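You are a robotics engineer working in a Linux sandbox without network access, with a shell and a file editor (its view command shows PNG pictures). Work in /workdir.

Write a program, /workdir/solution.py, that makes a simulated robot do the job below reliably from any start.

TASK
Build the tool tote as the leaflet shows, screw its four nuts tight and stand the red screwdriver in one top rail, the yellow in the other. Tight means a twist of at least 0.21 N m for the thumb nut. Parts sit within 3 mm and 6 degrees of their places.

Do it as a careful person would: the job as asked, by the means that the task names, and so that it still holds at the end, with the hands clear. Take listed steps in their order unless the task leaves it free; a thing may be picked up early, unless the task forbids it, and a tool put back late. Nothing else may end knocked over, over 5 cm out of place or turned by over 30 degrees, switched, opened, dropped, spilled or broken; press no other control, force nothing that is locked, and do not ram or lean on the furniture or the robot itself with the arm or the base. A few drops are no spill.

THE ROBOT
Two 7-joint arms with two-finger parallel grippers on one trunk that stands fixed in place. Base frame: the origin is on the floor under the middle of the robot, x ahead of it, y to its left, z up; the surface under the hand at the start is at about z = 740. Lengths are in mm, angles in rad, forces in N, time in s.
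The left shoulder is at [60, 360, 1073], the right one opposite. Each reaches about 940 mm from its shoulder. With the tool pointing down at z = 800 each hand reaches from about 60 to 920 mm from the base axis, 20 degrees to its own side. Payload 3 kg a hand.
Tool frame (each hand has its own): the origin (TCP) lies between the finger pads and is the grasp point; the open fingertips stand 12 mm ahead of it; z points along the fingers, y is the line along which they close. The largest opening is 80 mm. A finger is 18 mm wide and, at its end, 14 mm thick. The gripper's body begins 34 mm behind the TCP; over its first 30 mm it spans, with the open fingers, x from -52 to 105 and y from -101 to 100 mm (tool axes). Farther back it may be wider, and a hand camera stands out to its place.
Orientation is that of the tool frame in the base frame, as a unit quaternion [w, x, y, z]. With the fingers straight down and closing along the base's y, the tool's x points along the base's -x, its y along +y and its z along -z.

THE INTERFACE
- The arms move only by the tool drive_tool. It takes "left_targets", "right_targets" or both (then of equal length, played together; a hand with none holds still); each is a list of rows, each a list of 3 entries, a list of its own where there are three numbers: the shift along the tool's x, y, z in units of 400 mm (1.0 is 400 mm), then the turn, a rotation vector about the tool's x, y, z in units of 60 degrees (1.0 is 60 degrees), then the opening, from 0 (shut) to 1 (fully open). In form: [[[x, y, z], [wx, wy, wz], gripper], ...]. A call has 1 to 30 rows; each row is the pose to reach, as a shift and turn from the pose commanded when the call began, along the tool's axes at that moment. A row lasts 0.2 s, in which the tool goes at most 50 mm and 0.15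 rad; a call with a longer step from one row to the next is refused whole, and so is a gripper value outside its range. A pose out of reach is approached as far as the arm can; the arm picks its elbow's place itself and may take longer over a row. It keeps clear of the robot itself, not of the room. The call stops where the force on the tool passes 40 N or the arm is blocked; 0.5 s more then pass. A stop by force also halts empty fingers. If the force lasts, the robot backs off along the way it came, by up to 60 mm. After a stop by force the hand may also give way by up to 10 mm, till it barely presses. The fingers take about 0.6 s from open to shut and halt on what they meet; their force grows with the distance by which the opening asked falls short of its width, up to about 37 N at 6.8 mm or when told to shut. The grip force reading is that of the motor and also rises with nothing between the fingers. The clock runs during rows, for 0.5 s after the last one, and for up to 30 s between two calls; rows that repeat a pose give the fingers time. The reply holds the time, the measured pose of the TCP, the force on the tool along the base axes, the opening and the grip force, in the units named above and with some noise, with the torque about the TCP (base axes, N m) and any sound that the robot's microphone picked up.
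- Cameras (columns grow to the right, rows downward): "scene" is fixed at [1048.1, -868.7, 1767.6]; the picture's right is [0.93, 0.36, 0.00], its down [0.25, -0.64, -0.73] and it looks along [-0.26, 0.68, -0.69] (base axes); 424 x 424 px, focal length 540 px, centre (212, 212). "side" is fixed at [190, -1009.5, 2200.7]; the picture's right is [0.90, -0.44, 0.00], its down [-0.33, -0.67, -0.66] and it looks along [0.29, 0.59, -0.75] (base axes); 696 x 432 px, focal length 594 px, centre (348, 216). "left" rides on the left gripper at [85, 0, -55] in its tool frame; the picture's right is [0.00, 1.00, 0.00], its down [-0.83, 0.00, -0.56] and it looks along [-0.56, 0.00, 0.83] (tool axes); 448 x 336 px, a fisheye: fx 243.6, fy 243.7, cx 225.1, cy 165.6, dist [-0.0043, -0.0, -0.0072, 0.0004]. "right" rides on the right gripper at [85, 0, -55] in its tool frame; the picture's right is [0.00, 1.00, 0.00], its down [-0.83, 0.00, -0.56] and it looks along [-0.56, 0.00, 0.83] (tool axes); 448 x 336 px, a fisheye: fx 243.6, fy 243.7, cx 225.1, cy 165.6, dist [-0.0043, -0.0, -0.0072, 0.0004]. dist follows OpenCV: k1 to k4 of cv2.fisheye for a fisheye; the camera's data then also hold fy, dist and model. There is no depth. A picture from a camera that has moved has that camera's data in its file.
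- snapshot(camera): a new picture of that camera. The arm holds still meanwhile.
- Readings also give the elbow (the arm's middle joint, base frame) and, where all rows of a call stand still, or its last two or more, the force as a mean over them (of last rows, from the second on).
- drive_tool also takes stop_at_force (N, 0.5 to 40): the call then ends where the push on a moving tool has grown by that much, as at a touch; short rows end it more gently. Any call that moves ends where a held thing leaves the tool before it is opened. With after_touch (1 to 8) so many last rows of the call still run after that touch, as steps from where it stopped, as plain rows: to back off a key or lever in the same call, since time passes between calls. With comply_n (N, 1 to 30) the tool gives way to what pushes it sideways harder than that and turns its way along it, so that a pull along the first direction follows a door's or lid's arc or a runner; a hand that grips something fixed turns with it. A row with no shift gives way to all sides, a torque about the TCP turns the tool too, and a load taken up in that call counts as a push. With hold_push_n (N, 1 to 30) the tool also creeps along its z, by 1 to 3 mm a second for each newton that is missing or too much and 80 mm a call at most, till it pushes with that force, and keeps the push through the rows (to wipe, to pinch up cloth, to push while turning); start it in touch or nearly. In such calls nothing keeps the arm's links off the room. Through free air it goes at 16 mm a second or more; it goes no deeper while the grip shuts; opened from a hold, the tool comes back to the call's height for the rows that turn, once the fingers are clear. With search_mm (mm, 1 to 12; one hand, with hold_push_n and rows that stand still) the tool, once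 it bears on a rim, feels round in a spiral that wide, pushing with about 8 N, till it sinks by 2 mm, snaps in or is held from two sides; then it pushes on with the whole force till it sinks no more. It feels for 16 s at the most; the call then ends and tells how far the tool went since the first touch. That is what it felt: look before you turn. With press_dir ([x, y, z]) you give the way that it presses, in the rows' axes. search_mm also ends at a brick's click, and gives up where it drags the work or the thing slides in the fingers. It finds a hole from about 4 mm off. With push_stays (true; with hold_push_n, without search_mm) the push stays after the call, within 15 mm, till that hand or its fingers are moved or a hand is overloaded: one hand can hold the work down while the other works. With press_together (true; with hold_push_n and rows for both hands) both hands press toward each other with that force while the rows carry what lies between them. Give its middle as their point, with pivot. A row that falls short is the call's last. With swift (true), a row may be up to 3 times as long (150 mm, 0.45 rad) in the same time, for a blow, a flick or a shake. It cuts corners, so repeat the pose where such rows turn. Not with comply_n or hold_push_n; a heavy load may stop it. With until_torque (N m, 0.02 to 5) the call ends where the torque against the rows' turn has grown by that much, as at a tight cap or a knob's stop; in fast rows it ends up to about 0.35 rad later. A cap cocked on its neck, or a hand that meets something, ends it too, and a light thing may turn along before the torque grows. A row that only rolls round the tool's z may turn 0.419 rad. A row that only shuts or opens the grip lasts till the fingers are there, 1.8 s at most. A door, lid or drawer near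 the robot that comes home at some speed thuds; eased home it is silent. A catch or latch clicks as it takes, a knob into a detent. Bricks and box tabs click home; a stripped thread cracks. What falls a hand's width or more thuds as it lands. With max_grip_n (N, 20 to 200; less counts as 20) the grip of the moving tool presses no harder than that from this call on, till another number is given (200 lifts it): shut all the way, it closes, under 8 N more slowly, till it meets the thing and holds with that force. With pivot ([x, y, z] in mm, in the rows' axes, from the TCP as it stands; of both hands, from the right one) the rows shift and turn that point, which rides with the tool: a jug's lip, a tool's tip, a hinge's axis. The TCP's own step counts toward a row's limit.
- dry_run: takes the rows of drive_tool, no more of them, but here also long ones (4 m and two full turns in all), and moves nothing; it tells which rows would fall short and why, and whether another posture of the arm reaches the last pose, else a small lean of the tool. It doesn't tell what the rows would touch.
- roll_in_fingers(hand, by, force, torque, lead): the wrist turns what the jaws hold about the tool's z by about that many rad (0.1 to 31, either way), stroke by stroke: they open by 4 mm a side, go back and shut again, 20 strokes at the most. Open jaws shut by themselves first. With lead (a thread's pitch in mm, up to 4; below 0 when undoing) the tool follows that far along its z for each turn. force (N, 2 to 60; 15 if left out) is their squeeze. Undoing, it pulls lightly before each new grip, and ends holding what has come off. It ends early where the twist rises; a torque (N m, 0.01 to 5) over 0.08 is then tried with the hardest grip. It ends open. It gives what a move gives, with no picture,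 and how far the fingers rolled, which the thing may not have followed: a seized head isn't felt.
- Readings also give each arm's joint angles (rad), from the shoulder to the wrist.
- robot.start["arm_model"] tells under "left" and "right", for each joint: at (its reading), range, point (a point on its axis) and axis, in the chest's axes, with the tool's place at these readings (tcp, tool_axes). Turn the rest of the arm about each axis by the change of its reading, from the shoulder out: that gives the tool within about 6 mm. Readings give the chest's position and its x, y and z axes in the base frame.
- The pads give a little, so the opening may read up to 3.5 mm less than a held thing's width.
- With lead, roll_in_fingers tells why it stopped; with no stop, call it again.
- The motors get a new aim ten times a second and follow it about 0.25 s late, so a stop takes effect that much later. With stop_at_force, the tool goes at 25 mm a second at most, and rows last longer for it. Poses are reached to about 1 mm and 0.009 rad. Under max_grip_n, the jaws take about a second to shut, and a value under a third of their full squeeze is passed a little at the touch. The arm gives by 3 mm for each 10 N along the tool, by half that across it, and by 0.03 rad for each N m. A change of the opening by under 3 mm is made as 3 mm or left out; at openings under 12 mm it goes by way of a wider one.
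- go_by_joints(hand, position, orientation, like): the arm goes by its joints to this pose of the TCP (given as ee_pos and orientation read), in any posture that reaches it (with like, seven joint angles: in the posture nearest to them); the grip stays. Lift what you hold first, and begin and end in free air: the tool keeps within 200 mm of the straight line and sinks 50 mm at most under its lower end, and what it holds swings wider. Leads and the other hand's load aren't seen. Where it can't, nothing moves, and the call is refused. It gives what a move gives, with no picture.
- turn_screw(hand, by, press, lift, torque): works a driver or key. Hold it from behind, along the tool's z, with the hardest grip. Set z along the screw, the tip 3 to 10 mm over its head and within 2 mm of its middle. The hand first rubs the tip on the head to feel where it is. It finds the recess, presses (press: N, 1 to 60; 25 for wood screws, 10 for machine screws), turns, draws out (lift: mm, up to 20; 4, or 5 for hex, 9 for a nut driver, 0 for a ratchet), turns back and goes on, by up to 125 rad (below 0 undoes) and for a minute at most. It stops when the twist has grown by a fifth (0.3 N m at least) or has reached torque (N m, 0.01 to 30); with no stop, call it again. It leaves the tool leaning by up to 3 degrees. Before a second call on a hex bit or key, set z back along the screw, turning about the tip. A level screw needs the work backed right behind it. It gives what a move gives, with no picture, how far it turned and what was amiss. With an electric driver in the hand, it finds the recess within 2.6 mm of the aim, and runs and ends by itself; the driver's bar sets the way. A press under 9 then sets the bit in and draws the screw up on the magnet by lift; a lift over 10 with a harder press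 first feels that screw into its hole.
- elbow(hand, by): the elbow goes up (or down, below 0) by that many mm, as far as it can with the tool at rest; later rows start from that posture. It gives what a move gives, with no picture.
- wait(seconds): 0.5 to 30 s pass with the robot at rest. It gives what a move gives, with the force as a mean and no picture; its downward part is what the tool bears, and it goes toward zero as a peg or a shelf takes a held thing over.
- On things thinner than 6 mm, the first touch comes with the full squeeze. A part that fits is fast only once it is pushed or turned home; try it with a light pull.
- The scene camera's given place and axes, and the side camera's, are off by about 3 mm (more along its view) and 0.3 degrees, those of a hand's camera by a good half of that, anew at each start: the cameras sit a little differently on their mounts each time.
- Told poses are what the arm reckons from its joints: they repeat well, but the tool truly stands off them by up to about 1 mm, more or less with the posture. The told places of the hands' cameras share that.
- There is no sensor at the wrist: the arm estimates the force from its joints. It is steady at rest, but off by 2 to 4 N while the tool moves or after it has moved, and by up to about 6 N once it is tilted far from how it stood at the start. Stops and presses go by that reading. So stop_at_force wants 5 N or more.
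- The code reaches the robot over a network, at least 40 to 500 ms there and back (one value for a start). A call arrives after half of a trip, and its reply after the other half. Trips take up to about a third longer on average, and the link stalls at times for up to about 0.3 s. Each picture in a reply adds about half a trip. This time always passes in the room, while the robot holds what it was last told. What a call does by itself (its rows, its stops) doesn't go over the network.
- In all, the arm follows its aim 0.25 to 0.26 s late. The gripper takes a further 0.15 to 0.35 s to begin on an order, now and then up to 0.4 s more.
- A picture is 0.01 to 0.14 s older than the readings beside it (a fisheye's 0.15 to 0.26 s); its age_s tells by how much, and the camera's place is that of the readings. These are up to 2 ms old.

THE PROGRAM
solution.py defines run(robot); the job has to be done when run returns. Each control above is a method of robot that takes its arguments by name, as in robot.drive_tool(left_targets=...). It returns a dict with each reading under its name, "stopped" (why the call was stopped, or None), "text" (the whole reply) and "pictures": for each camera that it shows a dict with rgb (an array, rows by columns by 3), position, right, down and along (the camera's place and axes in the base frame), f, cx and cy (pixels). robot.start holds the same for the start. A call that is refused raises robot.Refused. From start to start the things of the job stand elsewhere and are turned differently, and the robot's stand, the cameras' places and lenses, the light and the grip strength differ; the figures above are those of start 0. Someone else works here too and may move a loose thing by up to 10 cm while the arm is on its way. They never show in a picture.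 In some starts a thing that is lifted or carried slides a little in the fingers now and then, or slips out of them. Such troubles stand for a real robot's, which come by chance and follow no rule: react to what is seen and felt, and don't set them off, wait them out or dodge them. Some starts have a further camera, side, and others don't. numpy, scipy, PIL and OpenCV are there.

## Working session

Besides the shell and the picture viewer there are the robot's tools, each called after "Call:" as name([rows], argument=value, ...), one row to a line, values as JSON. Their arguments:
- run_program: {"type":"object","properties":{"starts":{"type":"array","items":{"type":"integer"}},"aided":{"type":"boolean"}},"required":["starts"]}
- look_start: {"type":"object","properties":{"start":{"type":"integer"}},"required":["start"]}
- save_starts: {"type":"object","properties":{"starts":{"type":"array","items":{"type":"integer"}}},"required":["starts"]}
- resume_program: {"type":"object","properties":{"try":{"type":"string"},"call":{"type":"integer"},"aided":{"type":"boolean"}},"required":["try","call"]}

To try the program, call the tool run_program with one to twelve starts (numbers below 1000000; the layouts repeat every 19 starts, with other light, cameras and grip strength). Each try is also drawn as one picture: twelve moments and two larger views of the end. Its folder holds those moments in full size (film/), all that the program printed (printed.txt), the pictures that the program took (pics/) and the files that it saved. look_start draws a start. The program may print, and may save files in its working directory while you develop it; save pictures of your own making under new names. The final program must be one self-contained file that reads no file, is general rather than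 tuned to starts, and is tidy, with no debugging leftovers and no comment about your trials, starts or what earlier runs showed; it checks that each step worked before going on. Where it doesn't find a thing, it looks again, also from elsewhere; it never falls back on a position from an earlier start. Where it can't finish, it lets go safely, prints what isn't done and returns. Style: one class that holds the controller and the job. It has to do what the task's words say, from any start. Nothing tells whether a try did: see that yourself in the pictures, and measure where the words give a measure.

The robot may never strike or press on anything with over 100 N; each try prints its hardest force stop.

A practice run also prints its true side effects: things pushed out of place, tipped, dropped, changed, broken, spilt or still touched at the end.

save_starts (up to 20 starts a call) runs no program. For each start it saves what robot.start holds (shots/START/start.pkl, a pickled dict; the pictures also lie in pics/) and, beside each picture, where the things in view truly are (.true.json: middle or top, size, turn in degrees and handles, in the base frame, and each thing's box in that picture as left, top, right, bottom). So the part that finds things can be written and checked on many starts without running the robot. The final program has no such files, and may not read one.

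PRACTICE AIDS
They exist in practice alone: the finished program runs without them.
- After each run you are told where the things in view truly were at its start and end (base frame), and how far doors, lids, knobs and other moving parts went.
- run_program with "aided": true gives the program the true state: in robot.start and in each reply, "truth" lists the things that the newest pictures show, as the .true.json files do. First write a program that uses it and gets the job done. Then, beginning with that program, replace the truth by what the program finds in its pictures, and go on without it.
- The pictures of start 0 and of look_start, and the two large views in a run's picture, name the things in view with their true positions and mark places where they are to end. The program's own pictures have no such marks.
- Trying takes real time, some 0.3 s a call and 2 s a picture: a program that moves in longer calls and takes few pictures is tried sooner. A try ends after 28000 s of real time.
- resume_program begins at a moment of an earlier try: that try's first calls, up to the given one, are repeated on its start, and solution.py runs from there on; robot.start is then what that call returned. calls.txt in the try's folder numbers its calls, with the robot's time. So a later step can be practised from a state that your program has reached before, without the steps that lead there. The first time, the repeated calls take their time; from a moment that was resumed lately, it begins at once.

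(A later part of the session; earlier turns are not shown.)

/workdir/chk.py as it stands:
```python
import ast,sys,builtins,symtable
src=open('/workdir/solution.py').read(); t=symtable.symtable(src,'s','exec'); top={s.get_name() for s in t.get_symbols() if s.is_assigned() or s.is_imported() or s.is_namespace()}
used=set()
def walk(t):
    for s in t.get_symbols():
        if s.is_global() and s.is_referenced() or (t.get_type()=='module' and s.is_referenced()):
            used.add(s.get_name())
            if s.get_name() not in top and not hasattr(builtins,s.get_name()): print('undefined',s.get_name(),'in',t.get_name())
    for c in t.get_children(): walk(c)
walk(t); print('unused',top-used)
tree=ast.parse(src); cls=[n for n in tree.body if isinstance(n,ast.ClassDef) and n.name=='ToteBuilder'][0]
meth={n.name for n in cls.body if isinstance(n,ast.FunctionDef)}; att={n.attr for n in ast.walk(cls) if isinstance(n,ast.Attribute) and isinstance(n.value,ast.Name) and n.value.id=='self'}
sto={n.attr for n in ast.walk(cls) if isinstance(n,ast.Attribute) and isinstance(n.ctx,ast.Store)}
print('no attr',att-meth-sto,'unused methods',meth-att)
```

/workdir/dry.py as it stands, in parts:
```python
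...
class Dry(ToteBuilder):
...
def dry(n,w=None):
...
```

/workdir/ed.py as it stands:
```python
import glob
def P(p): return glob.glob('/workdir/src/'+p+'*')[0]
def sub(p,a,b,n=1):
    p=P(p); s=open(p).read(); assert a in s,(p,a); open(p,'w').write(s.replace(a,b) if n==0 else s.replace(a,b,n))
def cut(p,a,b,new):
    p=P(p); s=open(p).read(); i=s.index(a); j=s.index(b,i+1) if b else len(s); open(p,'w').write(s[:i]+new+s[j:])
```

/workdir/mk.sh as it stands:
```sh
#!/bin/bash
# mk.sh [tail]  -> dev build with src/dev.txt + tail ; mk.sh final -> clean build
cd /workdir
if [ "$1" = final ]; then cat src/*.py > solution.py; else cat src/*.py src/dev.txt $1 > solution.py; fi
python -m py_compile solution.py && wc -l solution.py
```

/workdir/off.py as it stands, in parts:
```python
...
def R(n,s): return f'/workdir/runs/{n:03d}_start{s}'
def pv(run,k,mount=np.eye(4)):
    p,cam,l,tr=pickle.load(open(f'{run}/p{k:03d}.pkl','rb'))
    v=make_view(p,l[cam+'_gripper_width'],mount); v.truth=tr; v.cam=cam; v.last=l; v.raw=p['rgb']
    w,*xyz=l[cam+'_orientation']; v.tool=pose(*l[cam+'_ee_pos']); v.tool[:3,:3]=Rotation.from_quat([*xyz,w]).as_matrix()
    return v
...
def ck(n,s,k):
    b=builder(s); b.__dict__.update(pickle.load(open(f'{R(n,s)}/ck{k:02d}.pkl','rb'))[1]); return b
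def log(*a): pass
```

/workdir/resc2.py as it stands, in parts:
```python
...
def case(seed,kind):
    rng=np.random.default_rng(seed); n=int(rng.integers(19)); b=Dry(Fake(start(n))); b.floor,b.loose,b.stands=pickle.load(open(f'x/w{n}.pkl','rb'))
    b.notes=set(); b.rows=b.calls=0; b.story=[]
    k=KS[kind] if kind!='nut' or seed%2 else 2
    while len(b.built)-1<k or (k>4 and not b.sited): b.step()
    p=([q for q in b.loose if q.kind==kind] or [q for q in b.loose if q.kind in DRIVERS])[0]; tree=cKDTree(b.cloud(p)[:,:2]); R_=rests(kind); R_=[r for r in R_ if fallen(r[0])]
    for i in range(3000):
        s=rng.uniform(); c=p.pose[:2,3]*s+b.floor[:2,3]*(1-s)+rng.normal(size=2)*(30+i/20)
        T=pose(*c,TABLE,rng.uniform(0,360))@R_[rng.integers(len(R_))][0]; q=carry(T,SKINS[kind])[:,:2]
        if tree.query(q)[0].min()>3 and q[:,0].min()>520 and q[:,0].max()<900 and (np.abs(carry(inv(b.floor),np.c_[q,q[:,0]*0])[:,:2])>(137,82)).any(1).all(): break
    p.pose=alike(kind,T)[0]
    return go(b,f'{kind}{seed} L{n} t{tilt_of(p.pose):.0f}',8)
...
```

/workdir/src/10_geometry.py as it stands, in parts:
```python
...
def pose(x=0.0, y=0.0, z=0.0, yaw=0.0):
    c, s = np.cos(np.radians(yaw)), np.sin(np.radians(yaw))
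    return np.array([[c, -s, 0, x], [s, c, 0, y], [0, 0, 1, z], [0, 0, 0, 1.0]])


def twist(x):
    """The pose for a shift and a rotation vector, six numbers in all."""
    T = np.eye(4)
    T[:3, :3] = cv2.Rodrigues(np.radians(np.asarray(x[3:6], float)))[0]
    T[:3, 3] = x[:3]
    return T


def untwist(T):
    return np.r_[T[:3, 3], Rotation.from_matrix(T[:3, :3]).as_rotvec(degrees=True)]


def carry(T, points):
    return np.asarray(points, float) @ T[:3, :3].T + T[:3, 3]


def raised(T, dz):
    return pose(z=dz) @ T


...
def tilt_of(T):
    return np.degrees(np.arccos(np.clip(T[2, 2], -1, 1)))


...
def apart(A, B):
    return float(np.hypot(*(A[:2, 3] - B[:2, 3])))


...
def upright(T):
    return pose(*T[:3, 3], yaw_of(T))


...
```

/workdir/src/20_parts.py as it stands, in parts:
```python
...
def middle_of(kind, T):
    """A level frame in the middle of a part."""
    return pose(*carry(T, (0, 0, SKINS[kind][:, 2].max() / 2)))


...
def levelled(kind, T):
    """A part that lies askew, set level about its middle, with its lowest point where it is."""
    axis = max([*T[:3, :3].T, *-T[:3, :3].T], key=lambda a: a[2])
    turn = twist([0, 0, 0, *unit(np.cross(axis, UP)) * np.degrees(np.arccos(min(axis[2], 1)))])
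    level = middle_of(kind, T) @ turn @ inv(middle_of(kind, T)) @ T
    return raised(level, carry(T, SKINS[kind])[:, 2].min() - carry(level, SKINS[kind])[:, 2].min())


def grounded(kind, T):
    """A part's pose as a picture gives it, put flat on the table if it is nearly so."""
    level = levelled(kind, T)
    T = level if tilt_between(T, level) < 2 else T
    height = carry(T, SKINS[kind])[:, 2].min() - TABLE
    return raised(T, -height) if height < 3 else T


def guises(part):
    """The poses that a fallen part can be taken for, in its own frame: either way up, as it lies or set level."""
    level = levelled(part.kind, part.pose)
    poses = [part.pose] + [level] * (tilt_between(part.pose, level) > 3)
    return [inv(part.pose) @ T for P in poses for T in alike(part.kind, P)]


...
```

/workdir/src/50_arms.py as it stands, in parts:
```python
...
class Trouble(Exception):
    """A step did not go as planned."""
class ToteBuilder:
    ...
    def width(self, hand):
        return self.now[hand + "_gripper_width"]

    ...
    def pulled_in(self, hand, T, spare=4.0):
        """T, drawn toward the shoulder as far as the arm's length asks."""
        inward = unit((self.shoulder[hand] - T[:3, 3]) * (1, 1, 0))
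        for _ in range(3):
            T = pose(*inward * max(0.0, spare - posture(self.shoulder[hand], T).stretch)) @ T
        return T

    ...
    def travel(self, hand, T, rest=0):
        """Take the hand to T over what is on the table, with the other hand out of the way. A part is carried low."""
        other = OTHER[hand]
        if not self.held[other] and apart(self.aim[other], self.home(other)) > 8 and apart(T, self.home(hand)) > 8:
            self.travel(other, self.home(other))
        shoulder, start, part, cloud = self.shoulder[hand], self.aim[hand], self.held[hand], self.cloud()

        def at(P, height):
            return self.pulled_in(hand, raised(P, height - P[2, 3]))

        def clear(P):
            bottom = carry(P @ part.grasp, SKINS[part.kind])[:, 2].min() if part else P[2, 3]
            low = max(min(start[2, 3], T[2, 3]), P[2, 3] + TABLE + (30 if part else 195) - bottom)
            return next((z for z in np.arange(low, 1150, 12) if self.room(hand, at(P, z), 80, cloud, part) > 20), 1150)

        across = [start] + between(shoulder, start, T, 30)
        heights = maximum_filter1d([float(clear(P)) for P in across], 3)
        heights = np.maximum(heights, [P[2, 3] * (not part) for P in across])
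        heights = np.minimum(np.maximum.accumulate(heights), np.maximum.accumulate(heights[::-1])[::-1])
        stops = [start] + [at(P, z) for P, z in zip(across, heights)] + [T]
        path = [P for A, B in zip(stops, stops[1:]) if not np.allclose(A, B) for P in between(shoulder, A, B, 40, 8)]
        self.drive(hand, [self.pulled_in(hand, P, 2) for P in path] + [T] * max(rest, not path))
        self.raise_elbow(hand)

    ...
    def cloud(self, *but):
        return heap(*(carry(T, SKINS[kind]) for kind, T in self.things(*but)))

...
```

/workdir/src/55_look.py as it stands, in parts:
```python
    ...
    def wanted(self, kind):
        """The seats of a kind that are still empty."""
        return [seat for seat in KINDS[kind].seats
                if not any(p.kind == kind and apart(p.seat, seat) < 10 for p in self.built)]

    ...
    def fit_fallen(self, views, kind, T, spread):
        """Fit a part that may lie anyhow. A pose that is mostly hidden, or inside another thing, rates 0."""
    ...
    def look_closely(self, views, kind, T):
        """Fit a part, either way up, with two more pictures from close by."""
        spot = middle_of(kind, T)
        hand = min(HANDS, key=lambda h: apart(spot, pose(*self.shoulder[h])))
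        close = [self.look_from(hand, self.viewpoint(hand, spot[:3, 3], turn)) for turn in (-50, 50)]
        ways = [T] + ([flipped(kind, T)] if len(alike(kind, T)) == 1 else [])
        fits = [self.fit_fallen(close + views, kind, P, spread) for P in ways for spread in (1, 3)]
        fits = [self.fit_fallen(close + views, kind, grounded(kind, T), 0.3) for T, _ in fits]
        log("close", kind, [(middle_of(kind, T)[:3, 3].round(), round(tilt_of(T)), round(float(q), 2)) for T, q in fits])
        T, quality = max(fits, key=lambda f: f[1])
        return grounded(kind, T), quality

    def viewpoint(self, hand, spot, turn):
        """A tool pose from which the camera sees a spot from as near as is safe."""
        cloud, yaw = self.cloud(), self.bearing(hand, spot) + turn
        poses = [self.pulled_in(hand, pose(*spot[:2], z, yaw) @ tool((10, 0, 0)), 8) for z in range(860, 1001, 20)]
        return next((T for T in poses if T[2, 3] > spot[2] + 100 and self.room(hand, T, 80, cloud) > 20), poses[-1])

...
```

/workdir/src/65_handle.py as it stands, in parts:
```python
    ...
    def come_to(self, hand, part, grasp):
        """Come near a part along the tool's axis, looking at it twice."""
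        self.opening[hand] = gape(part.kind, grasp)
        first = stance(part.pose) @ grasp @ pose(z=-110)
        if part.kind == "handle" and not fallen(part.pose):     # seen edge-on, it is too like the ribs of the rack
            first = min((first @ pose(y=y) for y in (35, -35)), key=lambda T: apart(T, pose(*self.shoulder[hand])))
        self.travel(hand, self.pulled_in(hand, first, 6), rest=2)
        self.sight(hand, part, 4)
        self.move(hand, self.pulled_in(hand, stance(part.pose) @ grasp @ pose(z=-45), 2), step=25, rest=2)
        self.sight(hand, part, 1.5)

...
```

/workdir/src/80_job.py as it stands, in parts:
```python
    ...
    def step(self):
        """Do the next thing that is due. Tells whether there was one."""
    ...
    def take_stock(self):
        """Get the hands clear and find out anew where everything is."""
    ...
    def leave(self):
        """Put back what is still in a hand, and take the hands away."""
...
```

View /workdir/v/a.png

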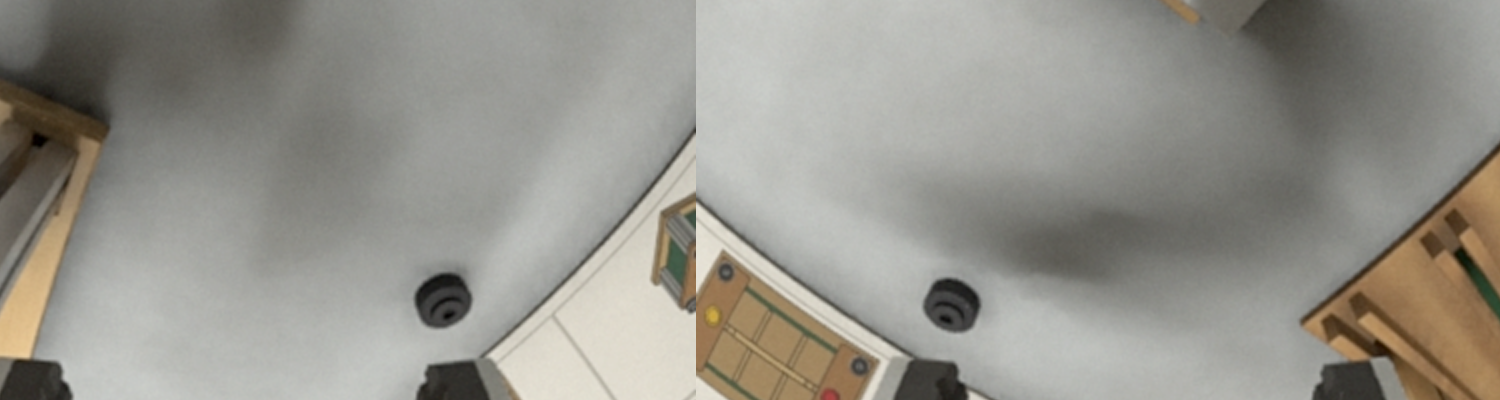

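```bash
cd /workdir; python - <<'E'
from ed import *
sub('55','grounded(kind, T), 0.3)','grounded(kind, T), 0.5)')
E
cat > t.py <<'E'
from fall import *
import off
off.log=lambda *a: print(*a) if a[0]=='close' else 0
def t(run,s,c,kind,T,pics,hand,far):
    b=ck(run,s,c); b.floor=upright(b.floor)
    vs=[pv(R(run,s),p) for p in far]
    for v in vs: v.pose=v.told@b.mount[v.cam]
    it=iter([pv(R(run,s),p,b.mount[hand]) for p in pics]); b.look_from=lambda h,T:next(it)
    b.loose=[p for p in b.loose if apart(p.pose,T)>45]
    b.look_closely(vs,kind,T)
t(22,58,14,'nut',pose(918,44,740),(84,85),'left',range(68,84))
t(21,45,5,'nut',pose(561,-483,740),(155,156),'right',range(139,155))
t(21,45,5,'nut',pose(749,-83,740),(184,185),'right',range(168,184))
t(22,39,3,'post',twist([600,51,754,-64,65,66]),(218,219),'left',range(202,218))
E
python t.py 2>&1 | sed 's/array//g;s/  */ /g'
cat > x/drop.txt <<'E'
import sys
RNG = np.random.default_rng()
DROPPED = []
_drive = ToteBuilder.drive
def _drop_drive(self, hand, path, openings=None, **o):
    part = self.held[hand]
    if part and not o and sys._getframe(1).f_code.co_name == 'travel' and sys._getframe(2).f_code.co_name in ('bring_over', 'set_down') \
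            and not getattr(self, 'spare', 0) and RNG.uniform() < DROP.get(part.kind, 0):
        k = int(min(len(path), 1 + len(path) * RNG.uniform() ** 1.5))
        self.held[hand] = None; self.spare = 1; w = self.width(hand)
        _drive(self, hand, path[:k + 1], [0.0] * max(0, k - 1) + [min(80, w + 9)] * 2)
        _drive(self, hand, [self.aim[hand]] * 3)
        raise Trouble(f"a {KINDS[part.kind].name} was dropped at row {k} of {len(path)}")
    return _drive(self, hand, path, openings, **o)
ToteBuilder.drive = _drop_drive
def _build(self):
    troubles, idle, lost = 0, 0, True
    while self.due() != UNTIL:
        before = sum(p.fast for p in self.built)
        try:
            if lost: self.take_stock()
            lost = False
            checkpoint(self)
            if not self.step(): break
        except (Trouble, ValueError, self.robot.Refused) as trouble:
            log("TROUBLE", trouble, ">".join(f.name for f in traceback.extract_tb(trouble.__traceback__)))
            troubles, lost = troubles + 1 + 2 * any(w in str(trouble) for w in ("not all parts", "can't be", "wrong way")), True
        if sum(p.fast for p in self.built) > before: troubles = idle = self.spare = 0
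        idle += 1
        if troubles > 3 or idle > 25:
            kind = self.due(); log("TROUBLE GIVING UP", kind)
            if kind == 'post' or any(self.held.values()) or not self.sited: break
            self.built.append(SimpleNamespace(kind=kind, seat=self.wanted(kind)[-1], fast=True)); troubles = idle = self.spare = 0
    self.leave(); print("The run ends at", self.due())
ToteBuilder.build = _build
E
(echo "DROP = dict(short=.5, long=.55, divider=.5, handle=.8); UNTIL = 'rail'"; cat x/full.txt x/quick.txt x/drop.txt) > x/tmp.txt; ./mk.sh x/tmp.txt; python chk.py; cat dry.sh; sed -i 's/R_=rests(kind); R_=\[r for r in R_ if fallen(r\[0\])\]/R_=[(T,) for T in attitudes(kind) if fallen(T) and np.abs(T[2,:3]).max()>.999 and carry(T,SKINS[kind])[:,2].max()<53]/' resc2.py; ./dry.sh 2>&1 | cut -c1-260
```

```text
close nut [(([919., 44., 746.]), 0, 0.56), (([921., 44., 745.]), 1, 0.65), (([922., 44., 749.]), 179, 0.63), (([922., 44., 749.]), 179, 0.62)]
close nut [(([ 561., -483., 748.]), 1, 0.83), (([ 561., -483., 748.]), 3, 0.87), (([ 561., -483., 754.]), 179, 0.61), (([ 561., -483., 754.]), 176, 0.64)]
close nut [(([749., -83., 748.]), 0, 0.73), (([749., -83., 748.]), 0, 0.73), (([749., -84., 753.]), 177, 0.5), (([749., -84., 754.]), 169, 0.53)]
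close post [(([603., 88., 758.]), 88, 0.48), (([604., 88., 759.]), 87, 0.51)]
2370 solution.py
unused {'grasps', 'run', 'DROPPED', 'side_grasps'}
no attr set() unused methods {'build', '__init__'}
export OMP_NUM_THREADS=1 OPENBLAS_NUM_THREADS=1
cd /workdir; python dry.py 0 1 2 3 4 5 6 7 8 9 > x/o1 2>&1 & 
python dry.py 10 11 12 13 14 15 16 17 18 > x/o2 2>&1; wait; cat x/o1 x/o2
0 poR poL poR/5 poL/10 slide-raR25 raR>/5$5 slide-ra00 PULL-40 slide-raR79 raR> PULL-40 nuR>/30$11 PULL80 DRAG(650,10,110|4) .. raR raR/5$5 nuR [123] nuR [123] nuR [102] nuR>/10$5 nuR [54] reR <10> yeR <35> [937s cpu 37]
1 poR poR poL raR>/15$7 nuR> DRAG(612,-30,90|0) poL/35$9 nuR>/30$12 .. raR raR nuR [123] nuR [123] nuR [72] nuR>/5$4 nuR [84] reR/30$8 <0> yeR/40$9 <30> [823s cpu 30]
2 poR poL raR>$4 poR> DRAG(630,-30,90|0) poR poR .. raR raR/10$8 nuR [120] nuR [120] nuR>/25$8 nuR [69] nuR>/15$4 nuR [84] reR/5 <15> yeR/10 <15> [812s cpu 23]
3 poR poR slide-raR25 raR> DRAG(630,-30,-90|0) poR poR/25$7 .. raR raR nuR [120] nuR [120] nuR [84] nuR [69] reR/10 <15> yeR/10 <0> [742s cpu 16]
4 poR poR raR> raR>$5 PULL-40 nuR>/35$14 PULL40 DRAG(650,-50,-100|0) poR poR .. raR raR$6 nuR [120] nuR [123] nuR [78] nuR [78] reR <5> yeR/10 <25> [817s cpu 38]
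5 poR poL nuR> nuR> slide-raR25 raR>/5$6 slide-raR25 raR>$4 DRAG(630,10,100|0) poR poR .. raR raR nuR [63] nuR [123] nuR>/10$5 nuR [90] nuR>/10$4 nuR [123] reR/10 <5> yeR/20$5 <25> [913s cpu 39]
6 poL poR poR raR> raR> nuR> nuR> DRAG(612,-10,90|0) poR .. raR raR nuR [81] nuR [123] nuR [123] nuR [72] reR/5 <15> yeR/30$7 <30> [839s cpu 30]
7 poR poR raR> DRAG(612,-90,-90|0) poR poR/15$5 .. raR raR nuR [123] nuR [120] nuR>/10 nuR [87] nuR>/10 nuR [66] reR <15> yeR <15> [766s cpu 17]
8 poR poR poR/5 poR>/30$10 nuR> nuR> DRAG(630,10,100|0) poR/15$7 shL <5> shL <5> loL <5> loL <5> diL <5> diL <5> haL/5 <20> raR raR/5 nuR [123] nuR [90] nuR [123] nuR [63] reR/35$9 <5> yeR/40$9 <40> [772s cpu 20]
9 poL poR raR> nuR> PULL-100 nuR>/35$13 PULL100 DRAG(612,10,90|1) poR poR .. raR raR$6 nuR [123] nuR [123] nuR [81] nuL>/20$7 nuR [72] reR <15> yeR <15> [890s cpu 34]
10 poR poR/10 raR> raR> nuR> DRAG(612,-10,90|0) poR poR shL <0> shL <0> loL <15> loL <15> diL <0> diL <0> haL/6$7 <30> raR raR nuR [123] nuR [81] nuR [123] nuL>/20$7 nuR [72] reR <15> yeR/10 <15> [834s cpu 32]
11 poR poR raR>/5$7 nuR>/20$8 DRAG(630,-30,90|0) poR poR .. raR raR nuR [120] nuR [120] nuR [84] nuR [69] reR <15> yeR/15 <15> [743s cpu 17]
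12 poR poR/5 raR> DRAG(650,10,110|0) poR poR/15$5 .. raR raR nuR [123] nuR [123] nuR [102] nuR>/15$6 nuR [54] reR/20$5 <5> yeR/20$5 <35> [768s cpu 22]
13 poR poR DRAG(612,10,90|0) poR poR/20$6 .. raR raR nuR [123] nuR [123] nuR [81] nuR [72] reR/25$7 <0> yeR/20$5 <15> [700s cpu 17]
14 poL poR poR raR> DRAG(630,-30,90|0) poR PULL-70 nuR>/35$12 PULL70 .. raR raR nuR [84] nuR [120] nuR [120] nuR>/10$5 nuR [69] reR <15> yeR <15> [850s cpu 22]
15 poR poR poR DRAG(612,10,-90|0) poR/15$6 shL <0> shL <0> loL <15> loL <15> diL <0> diL <0> haL/5 <30> raR raR nuR [123] nuR [123] nuR [81] nuR [72] reR/25$6 <30> yeR/30$8 <0> [685s cpu 14]
16 poR poR raR> nuR>/40$14 DRAG(630,-10,90|0) poR poR .. raR raR$4 nuR [84] nuR [123] nuR [123] nuR [72] reR/25$7 <0> yeR/30$7 <30> [783s cpu 21]
17 poR poR raR> nuR> DRAG(650,-50,-100|0) poR poR/10$4 .. raR raR nuR [120] nuR [123] nuR [78] nuR [78] reR/10 <5> yeR/10 <25> [747s cpu 20]
18 poR poR raR> poR> nuR> nuR> poR> DRAG(612,10,90|0) poR poR shL <0> shL <0> loL <15> loL <15> diL <0> diL <0> haL/2 <30> raR raR nuR [123] nuR [123] nuR [81] nuR>/20$7 nuR [72] reR <15> yeR <15> [855s cpu 19]
```

```bash
cd /workdir; python - <<'E'
from ed import *
cut('20','def grounded(','def guises(','''def grounded(kind, T):
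    """A part put level on the table where it is."""
    level = levelled(kind, T)
    return raised(level, TABLE - carry(level, SKINS[kind])[:, 2].min())


''')
cut('55','        fits = [self.fit_fallen(close + views, kind, grounded','    def viewpoint','''        for i, (T, _) in enumerate(fits):
            if np.linalg.norm(carry(T - grounded(kind, T), SKINS[kind]), axis=1).max() < 5.5:
                fits[i] = self.fit_fallen(close + views, kind, grounded(kind, T), np.array([2, 2, 0, 0, 0, 1]))
        log("close", kind, [(middle_of(kind, T)[:3, 3].round(), round(tilt_of(T)), round(float(q), 2)) for T, q in fits])
        return max(fits, key=lambda f: f[1])

''')
sub('65','''        self.travel(hand, self.pulled_in(hand, first, 6), rest=2)''','''        self.travel(hand, self.pulled_in(hand, first, 6), rest=2)''')
E
python t.py 2>&1 | sed 's/array//g;s/  */ /g'; sed -i '/^DROPPED/d' x/drop.txt; grep -n "grounded\|tilt_between" src/*.py | cut -c1-120
```

```text
close nut [(([917., 44., 748.]), 0, 0.52), (([917., 44., 748.]), 0, 0.52), (([923., 44., 748.]), 180, 0.62), (([923., 44., 748.]), 180, 0.63)]
close nut [(([ 561., -483., 748.]), 0, 0.83), (([ 561., -483., 748.]), 0, 0.83), (([ 561., -483., 753.]), 179, 0.6), (([ 561., -483., 754.]), 176, 0.64)]
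close nut [(([749., -83., 748.]), 0, 0.73), (([749., -83., 748.]), 0, 0.73), (([749., -84., 753.]), 177, 0.49), (([749., -84., 754.]), 169, 0.53)]
close post [(([601., 87., 755.]), 90, 0.52), (([601., 87., 755.]), 90, 0.52)]
src/10_geometry.py:60:def tilt_between(A, B):
src/20_parts.py:147:def grounded(kind, T):
src/20_parts.py:156:    poses = [part.pose] + [level] * (tilt_between(part.pose, level) > 3)
src/55_look.py:171:            if np.linalg.norm(carry(T - grounded(kind, T), SKINS[kind]), axis=1).max() < 5.5:
src/55_look.py:172:                fits[i] = self.fit_fallen(close + views, kind, grounded(kind, T), np.array([2, 2, 0, 
```

```bash
cd /workdir; python - <<'E'
from ed import *
sub('50','at(P, z), 80, cloud, part)','at(P, z), opening, cloud, part)')
sub('50','''self.held[hand], self.cloud()

        def at''','''self.held[hand], self.cloud()
        opening = self.width(hand) if part else 80.0

        def at''')
E
(echo "DROP = dict(short=.4, long=.55, divider=.4, handle=.8); UNTIL = 'rail'"; cat x/full.txt x/quick.txt x/drop.txt) > x/tmp.txt; ./mk.sh x/tmp.txt; python chk.py; cat > t.py <<'E'
from dry import *
def drive(s,h,path,**o):
    p=s.held[h]
    st=[s.aim[h]]+list(path); d=[untwist(inv(a)@b) for a,b in zip(st,st[1:])]
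    m=max(np.linalg.norm(x[:3]) for x in d),max(np.linalg.norm(x[3:]) for x in d)
    if m[0]>49 or (m[1]>8.5 and 'until_torque' not in o and 'hold_push_n' not in o): print('LONG',m,traceback.extract_stack()[-2].name)
    if p and traceback.extract_stack()[-2].name=='travel': print(p.kind,[int(carry(T@p.grasp,SKINS[p.kind])[:,2].min()-TABLE) for T in path])
    return D(s,h,path,**o)
D=Dry.drive; Dry.drive=drive
dry(1)
E
python t.py | cut -c1-150
```

```text
2369 solution.py
unused {'side_grasps', 'run', 'grasps'}
no attr set() unused methods {'__init__', 'build'}
post [30, 30, 30, 30, 42, 42, 60, 77, 108, 138, 138, 138, 137, 137, 137]
post [30, 41, 42, 42, 42, 42, 42, 42, 42, 42, 70, 98, 125, 138, 138, 137, 137, 137]
post [30, 42, 42, 42, 42, 42, 42, 66, 102, 138, 138, 138, 137, 137, 137]
rail [50, 78, 77, 77, 53, 41, 42, 42, 30, 39, 40, 40]
nut [54, 54, 42, 42, 42, 42, 42, 42, 42, 30, 40, 40, 40]
post [30, 30, 30, 30, 30, 30, 29, 30, 30, 41, 41, 69, 97, 125, 125, 137, 137, 138, 136, 137, 137]
nut [30, 30, 30, 30, 30, 30, 30, 30, 30, 30, 30, 30, 30, 30, 30, 30, 30, 30, 30, 30, 30, 30, 30, 30, 54, 54, 65, 66, 66, 66, 66, 65, 54, 53, 42, 30, 3
short [54, 54, 54, 78, 102, 102, 126, 126, 126, 126, 126, 126, 126, 126, 126, 126, 138, 138, 118, 118, 118]
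short [54, 54, 54, 72, 89, 102, 102, 102, 102, 102, 102, 102, 126, 138, 138, 118, 118, 118]
long [53, 78, 78, 78, 78, 96, 114, 125, 126, 126, 126, 126, 138, 138, 138, 138, 138, 118, 118, 118]
long [53, 53, 83, 114, 144, 174, 174, 174, 174, 174, 174, 138, 138, 138, 138, 138, 138, 138, 138, 138, 138, 138, 138, 138, 138, 138, 138, 118, 118, 11
divider [54, 54, 54, 54, 54, 78, 102, 114, 126, 138, 138, 138, 126, 114, 118, 118, 118]
divider [54, 54, 54, 54, 54, 54, 54, 54, 54, 54, 84, 114, 126, 138, 138, 138, 114, 114, 114, 118, 118, 118]
handle [54, 54, 54, 54, 54, 54, 54, 54, 84, 114, 126, 138, 138, 138, 138, 114, 114, 118, 118, 118]
rail [44, 66, 78, 78, 102, 120, 138, 138, 138, 162, 174, 174, 137, 137, 137]
rail [30, 30, 42, 70, 98, 126, 126, 138, 162, 186, 186, 186, 186, 186, 186, 186, 186, 186, 186, 186, 186, 186, 186, 186, 186, 161, 137, 137, 137]
nut [30, 30, 30, 30, 30, 53, 77, 102, 126, 138, 138, 137, 137, 137]
nut [50, 78, 90, 114, 126, 126, 126, 126, 138, 138, 138, 138, 137, 137, 137]
nut [44, 66, 66, 66, 66, 96, 126, 138, 138, 138, 138, 138, 138, 137, 137, 137]
nut [49, 77, 77, 41, 39, 40, 40]
nut [56, 90, 114, 137, 138, 138, 138, 138, 138, 138, 138, 138, 138, 138, 138, 137, 137, 137]
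red [66, 66, 66, 66, 66, 66, 66, 66, 66, 66, 90, 90, 90, 114, 114, 114, 144, 174, 174, 174, 151, 127, 128, 128]
yellow [66, 66, 67, 67, 67, 67, 68, 68, 68, 68, 68, 68, 68, 68, 98, 128, 139, 139, 139, 139, 138, 126, 127, 128, 128]
1 poR poR poL raR>/15$7 nuR> DRAG(612,-30,90|0) poL/35$9 nuR>/30$12 .. raR raR nuR [123] nuR [123] nuR [72] nuR>/5$4 nuR [84] reR/30$8 <0> yeR/40$9 <3
```

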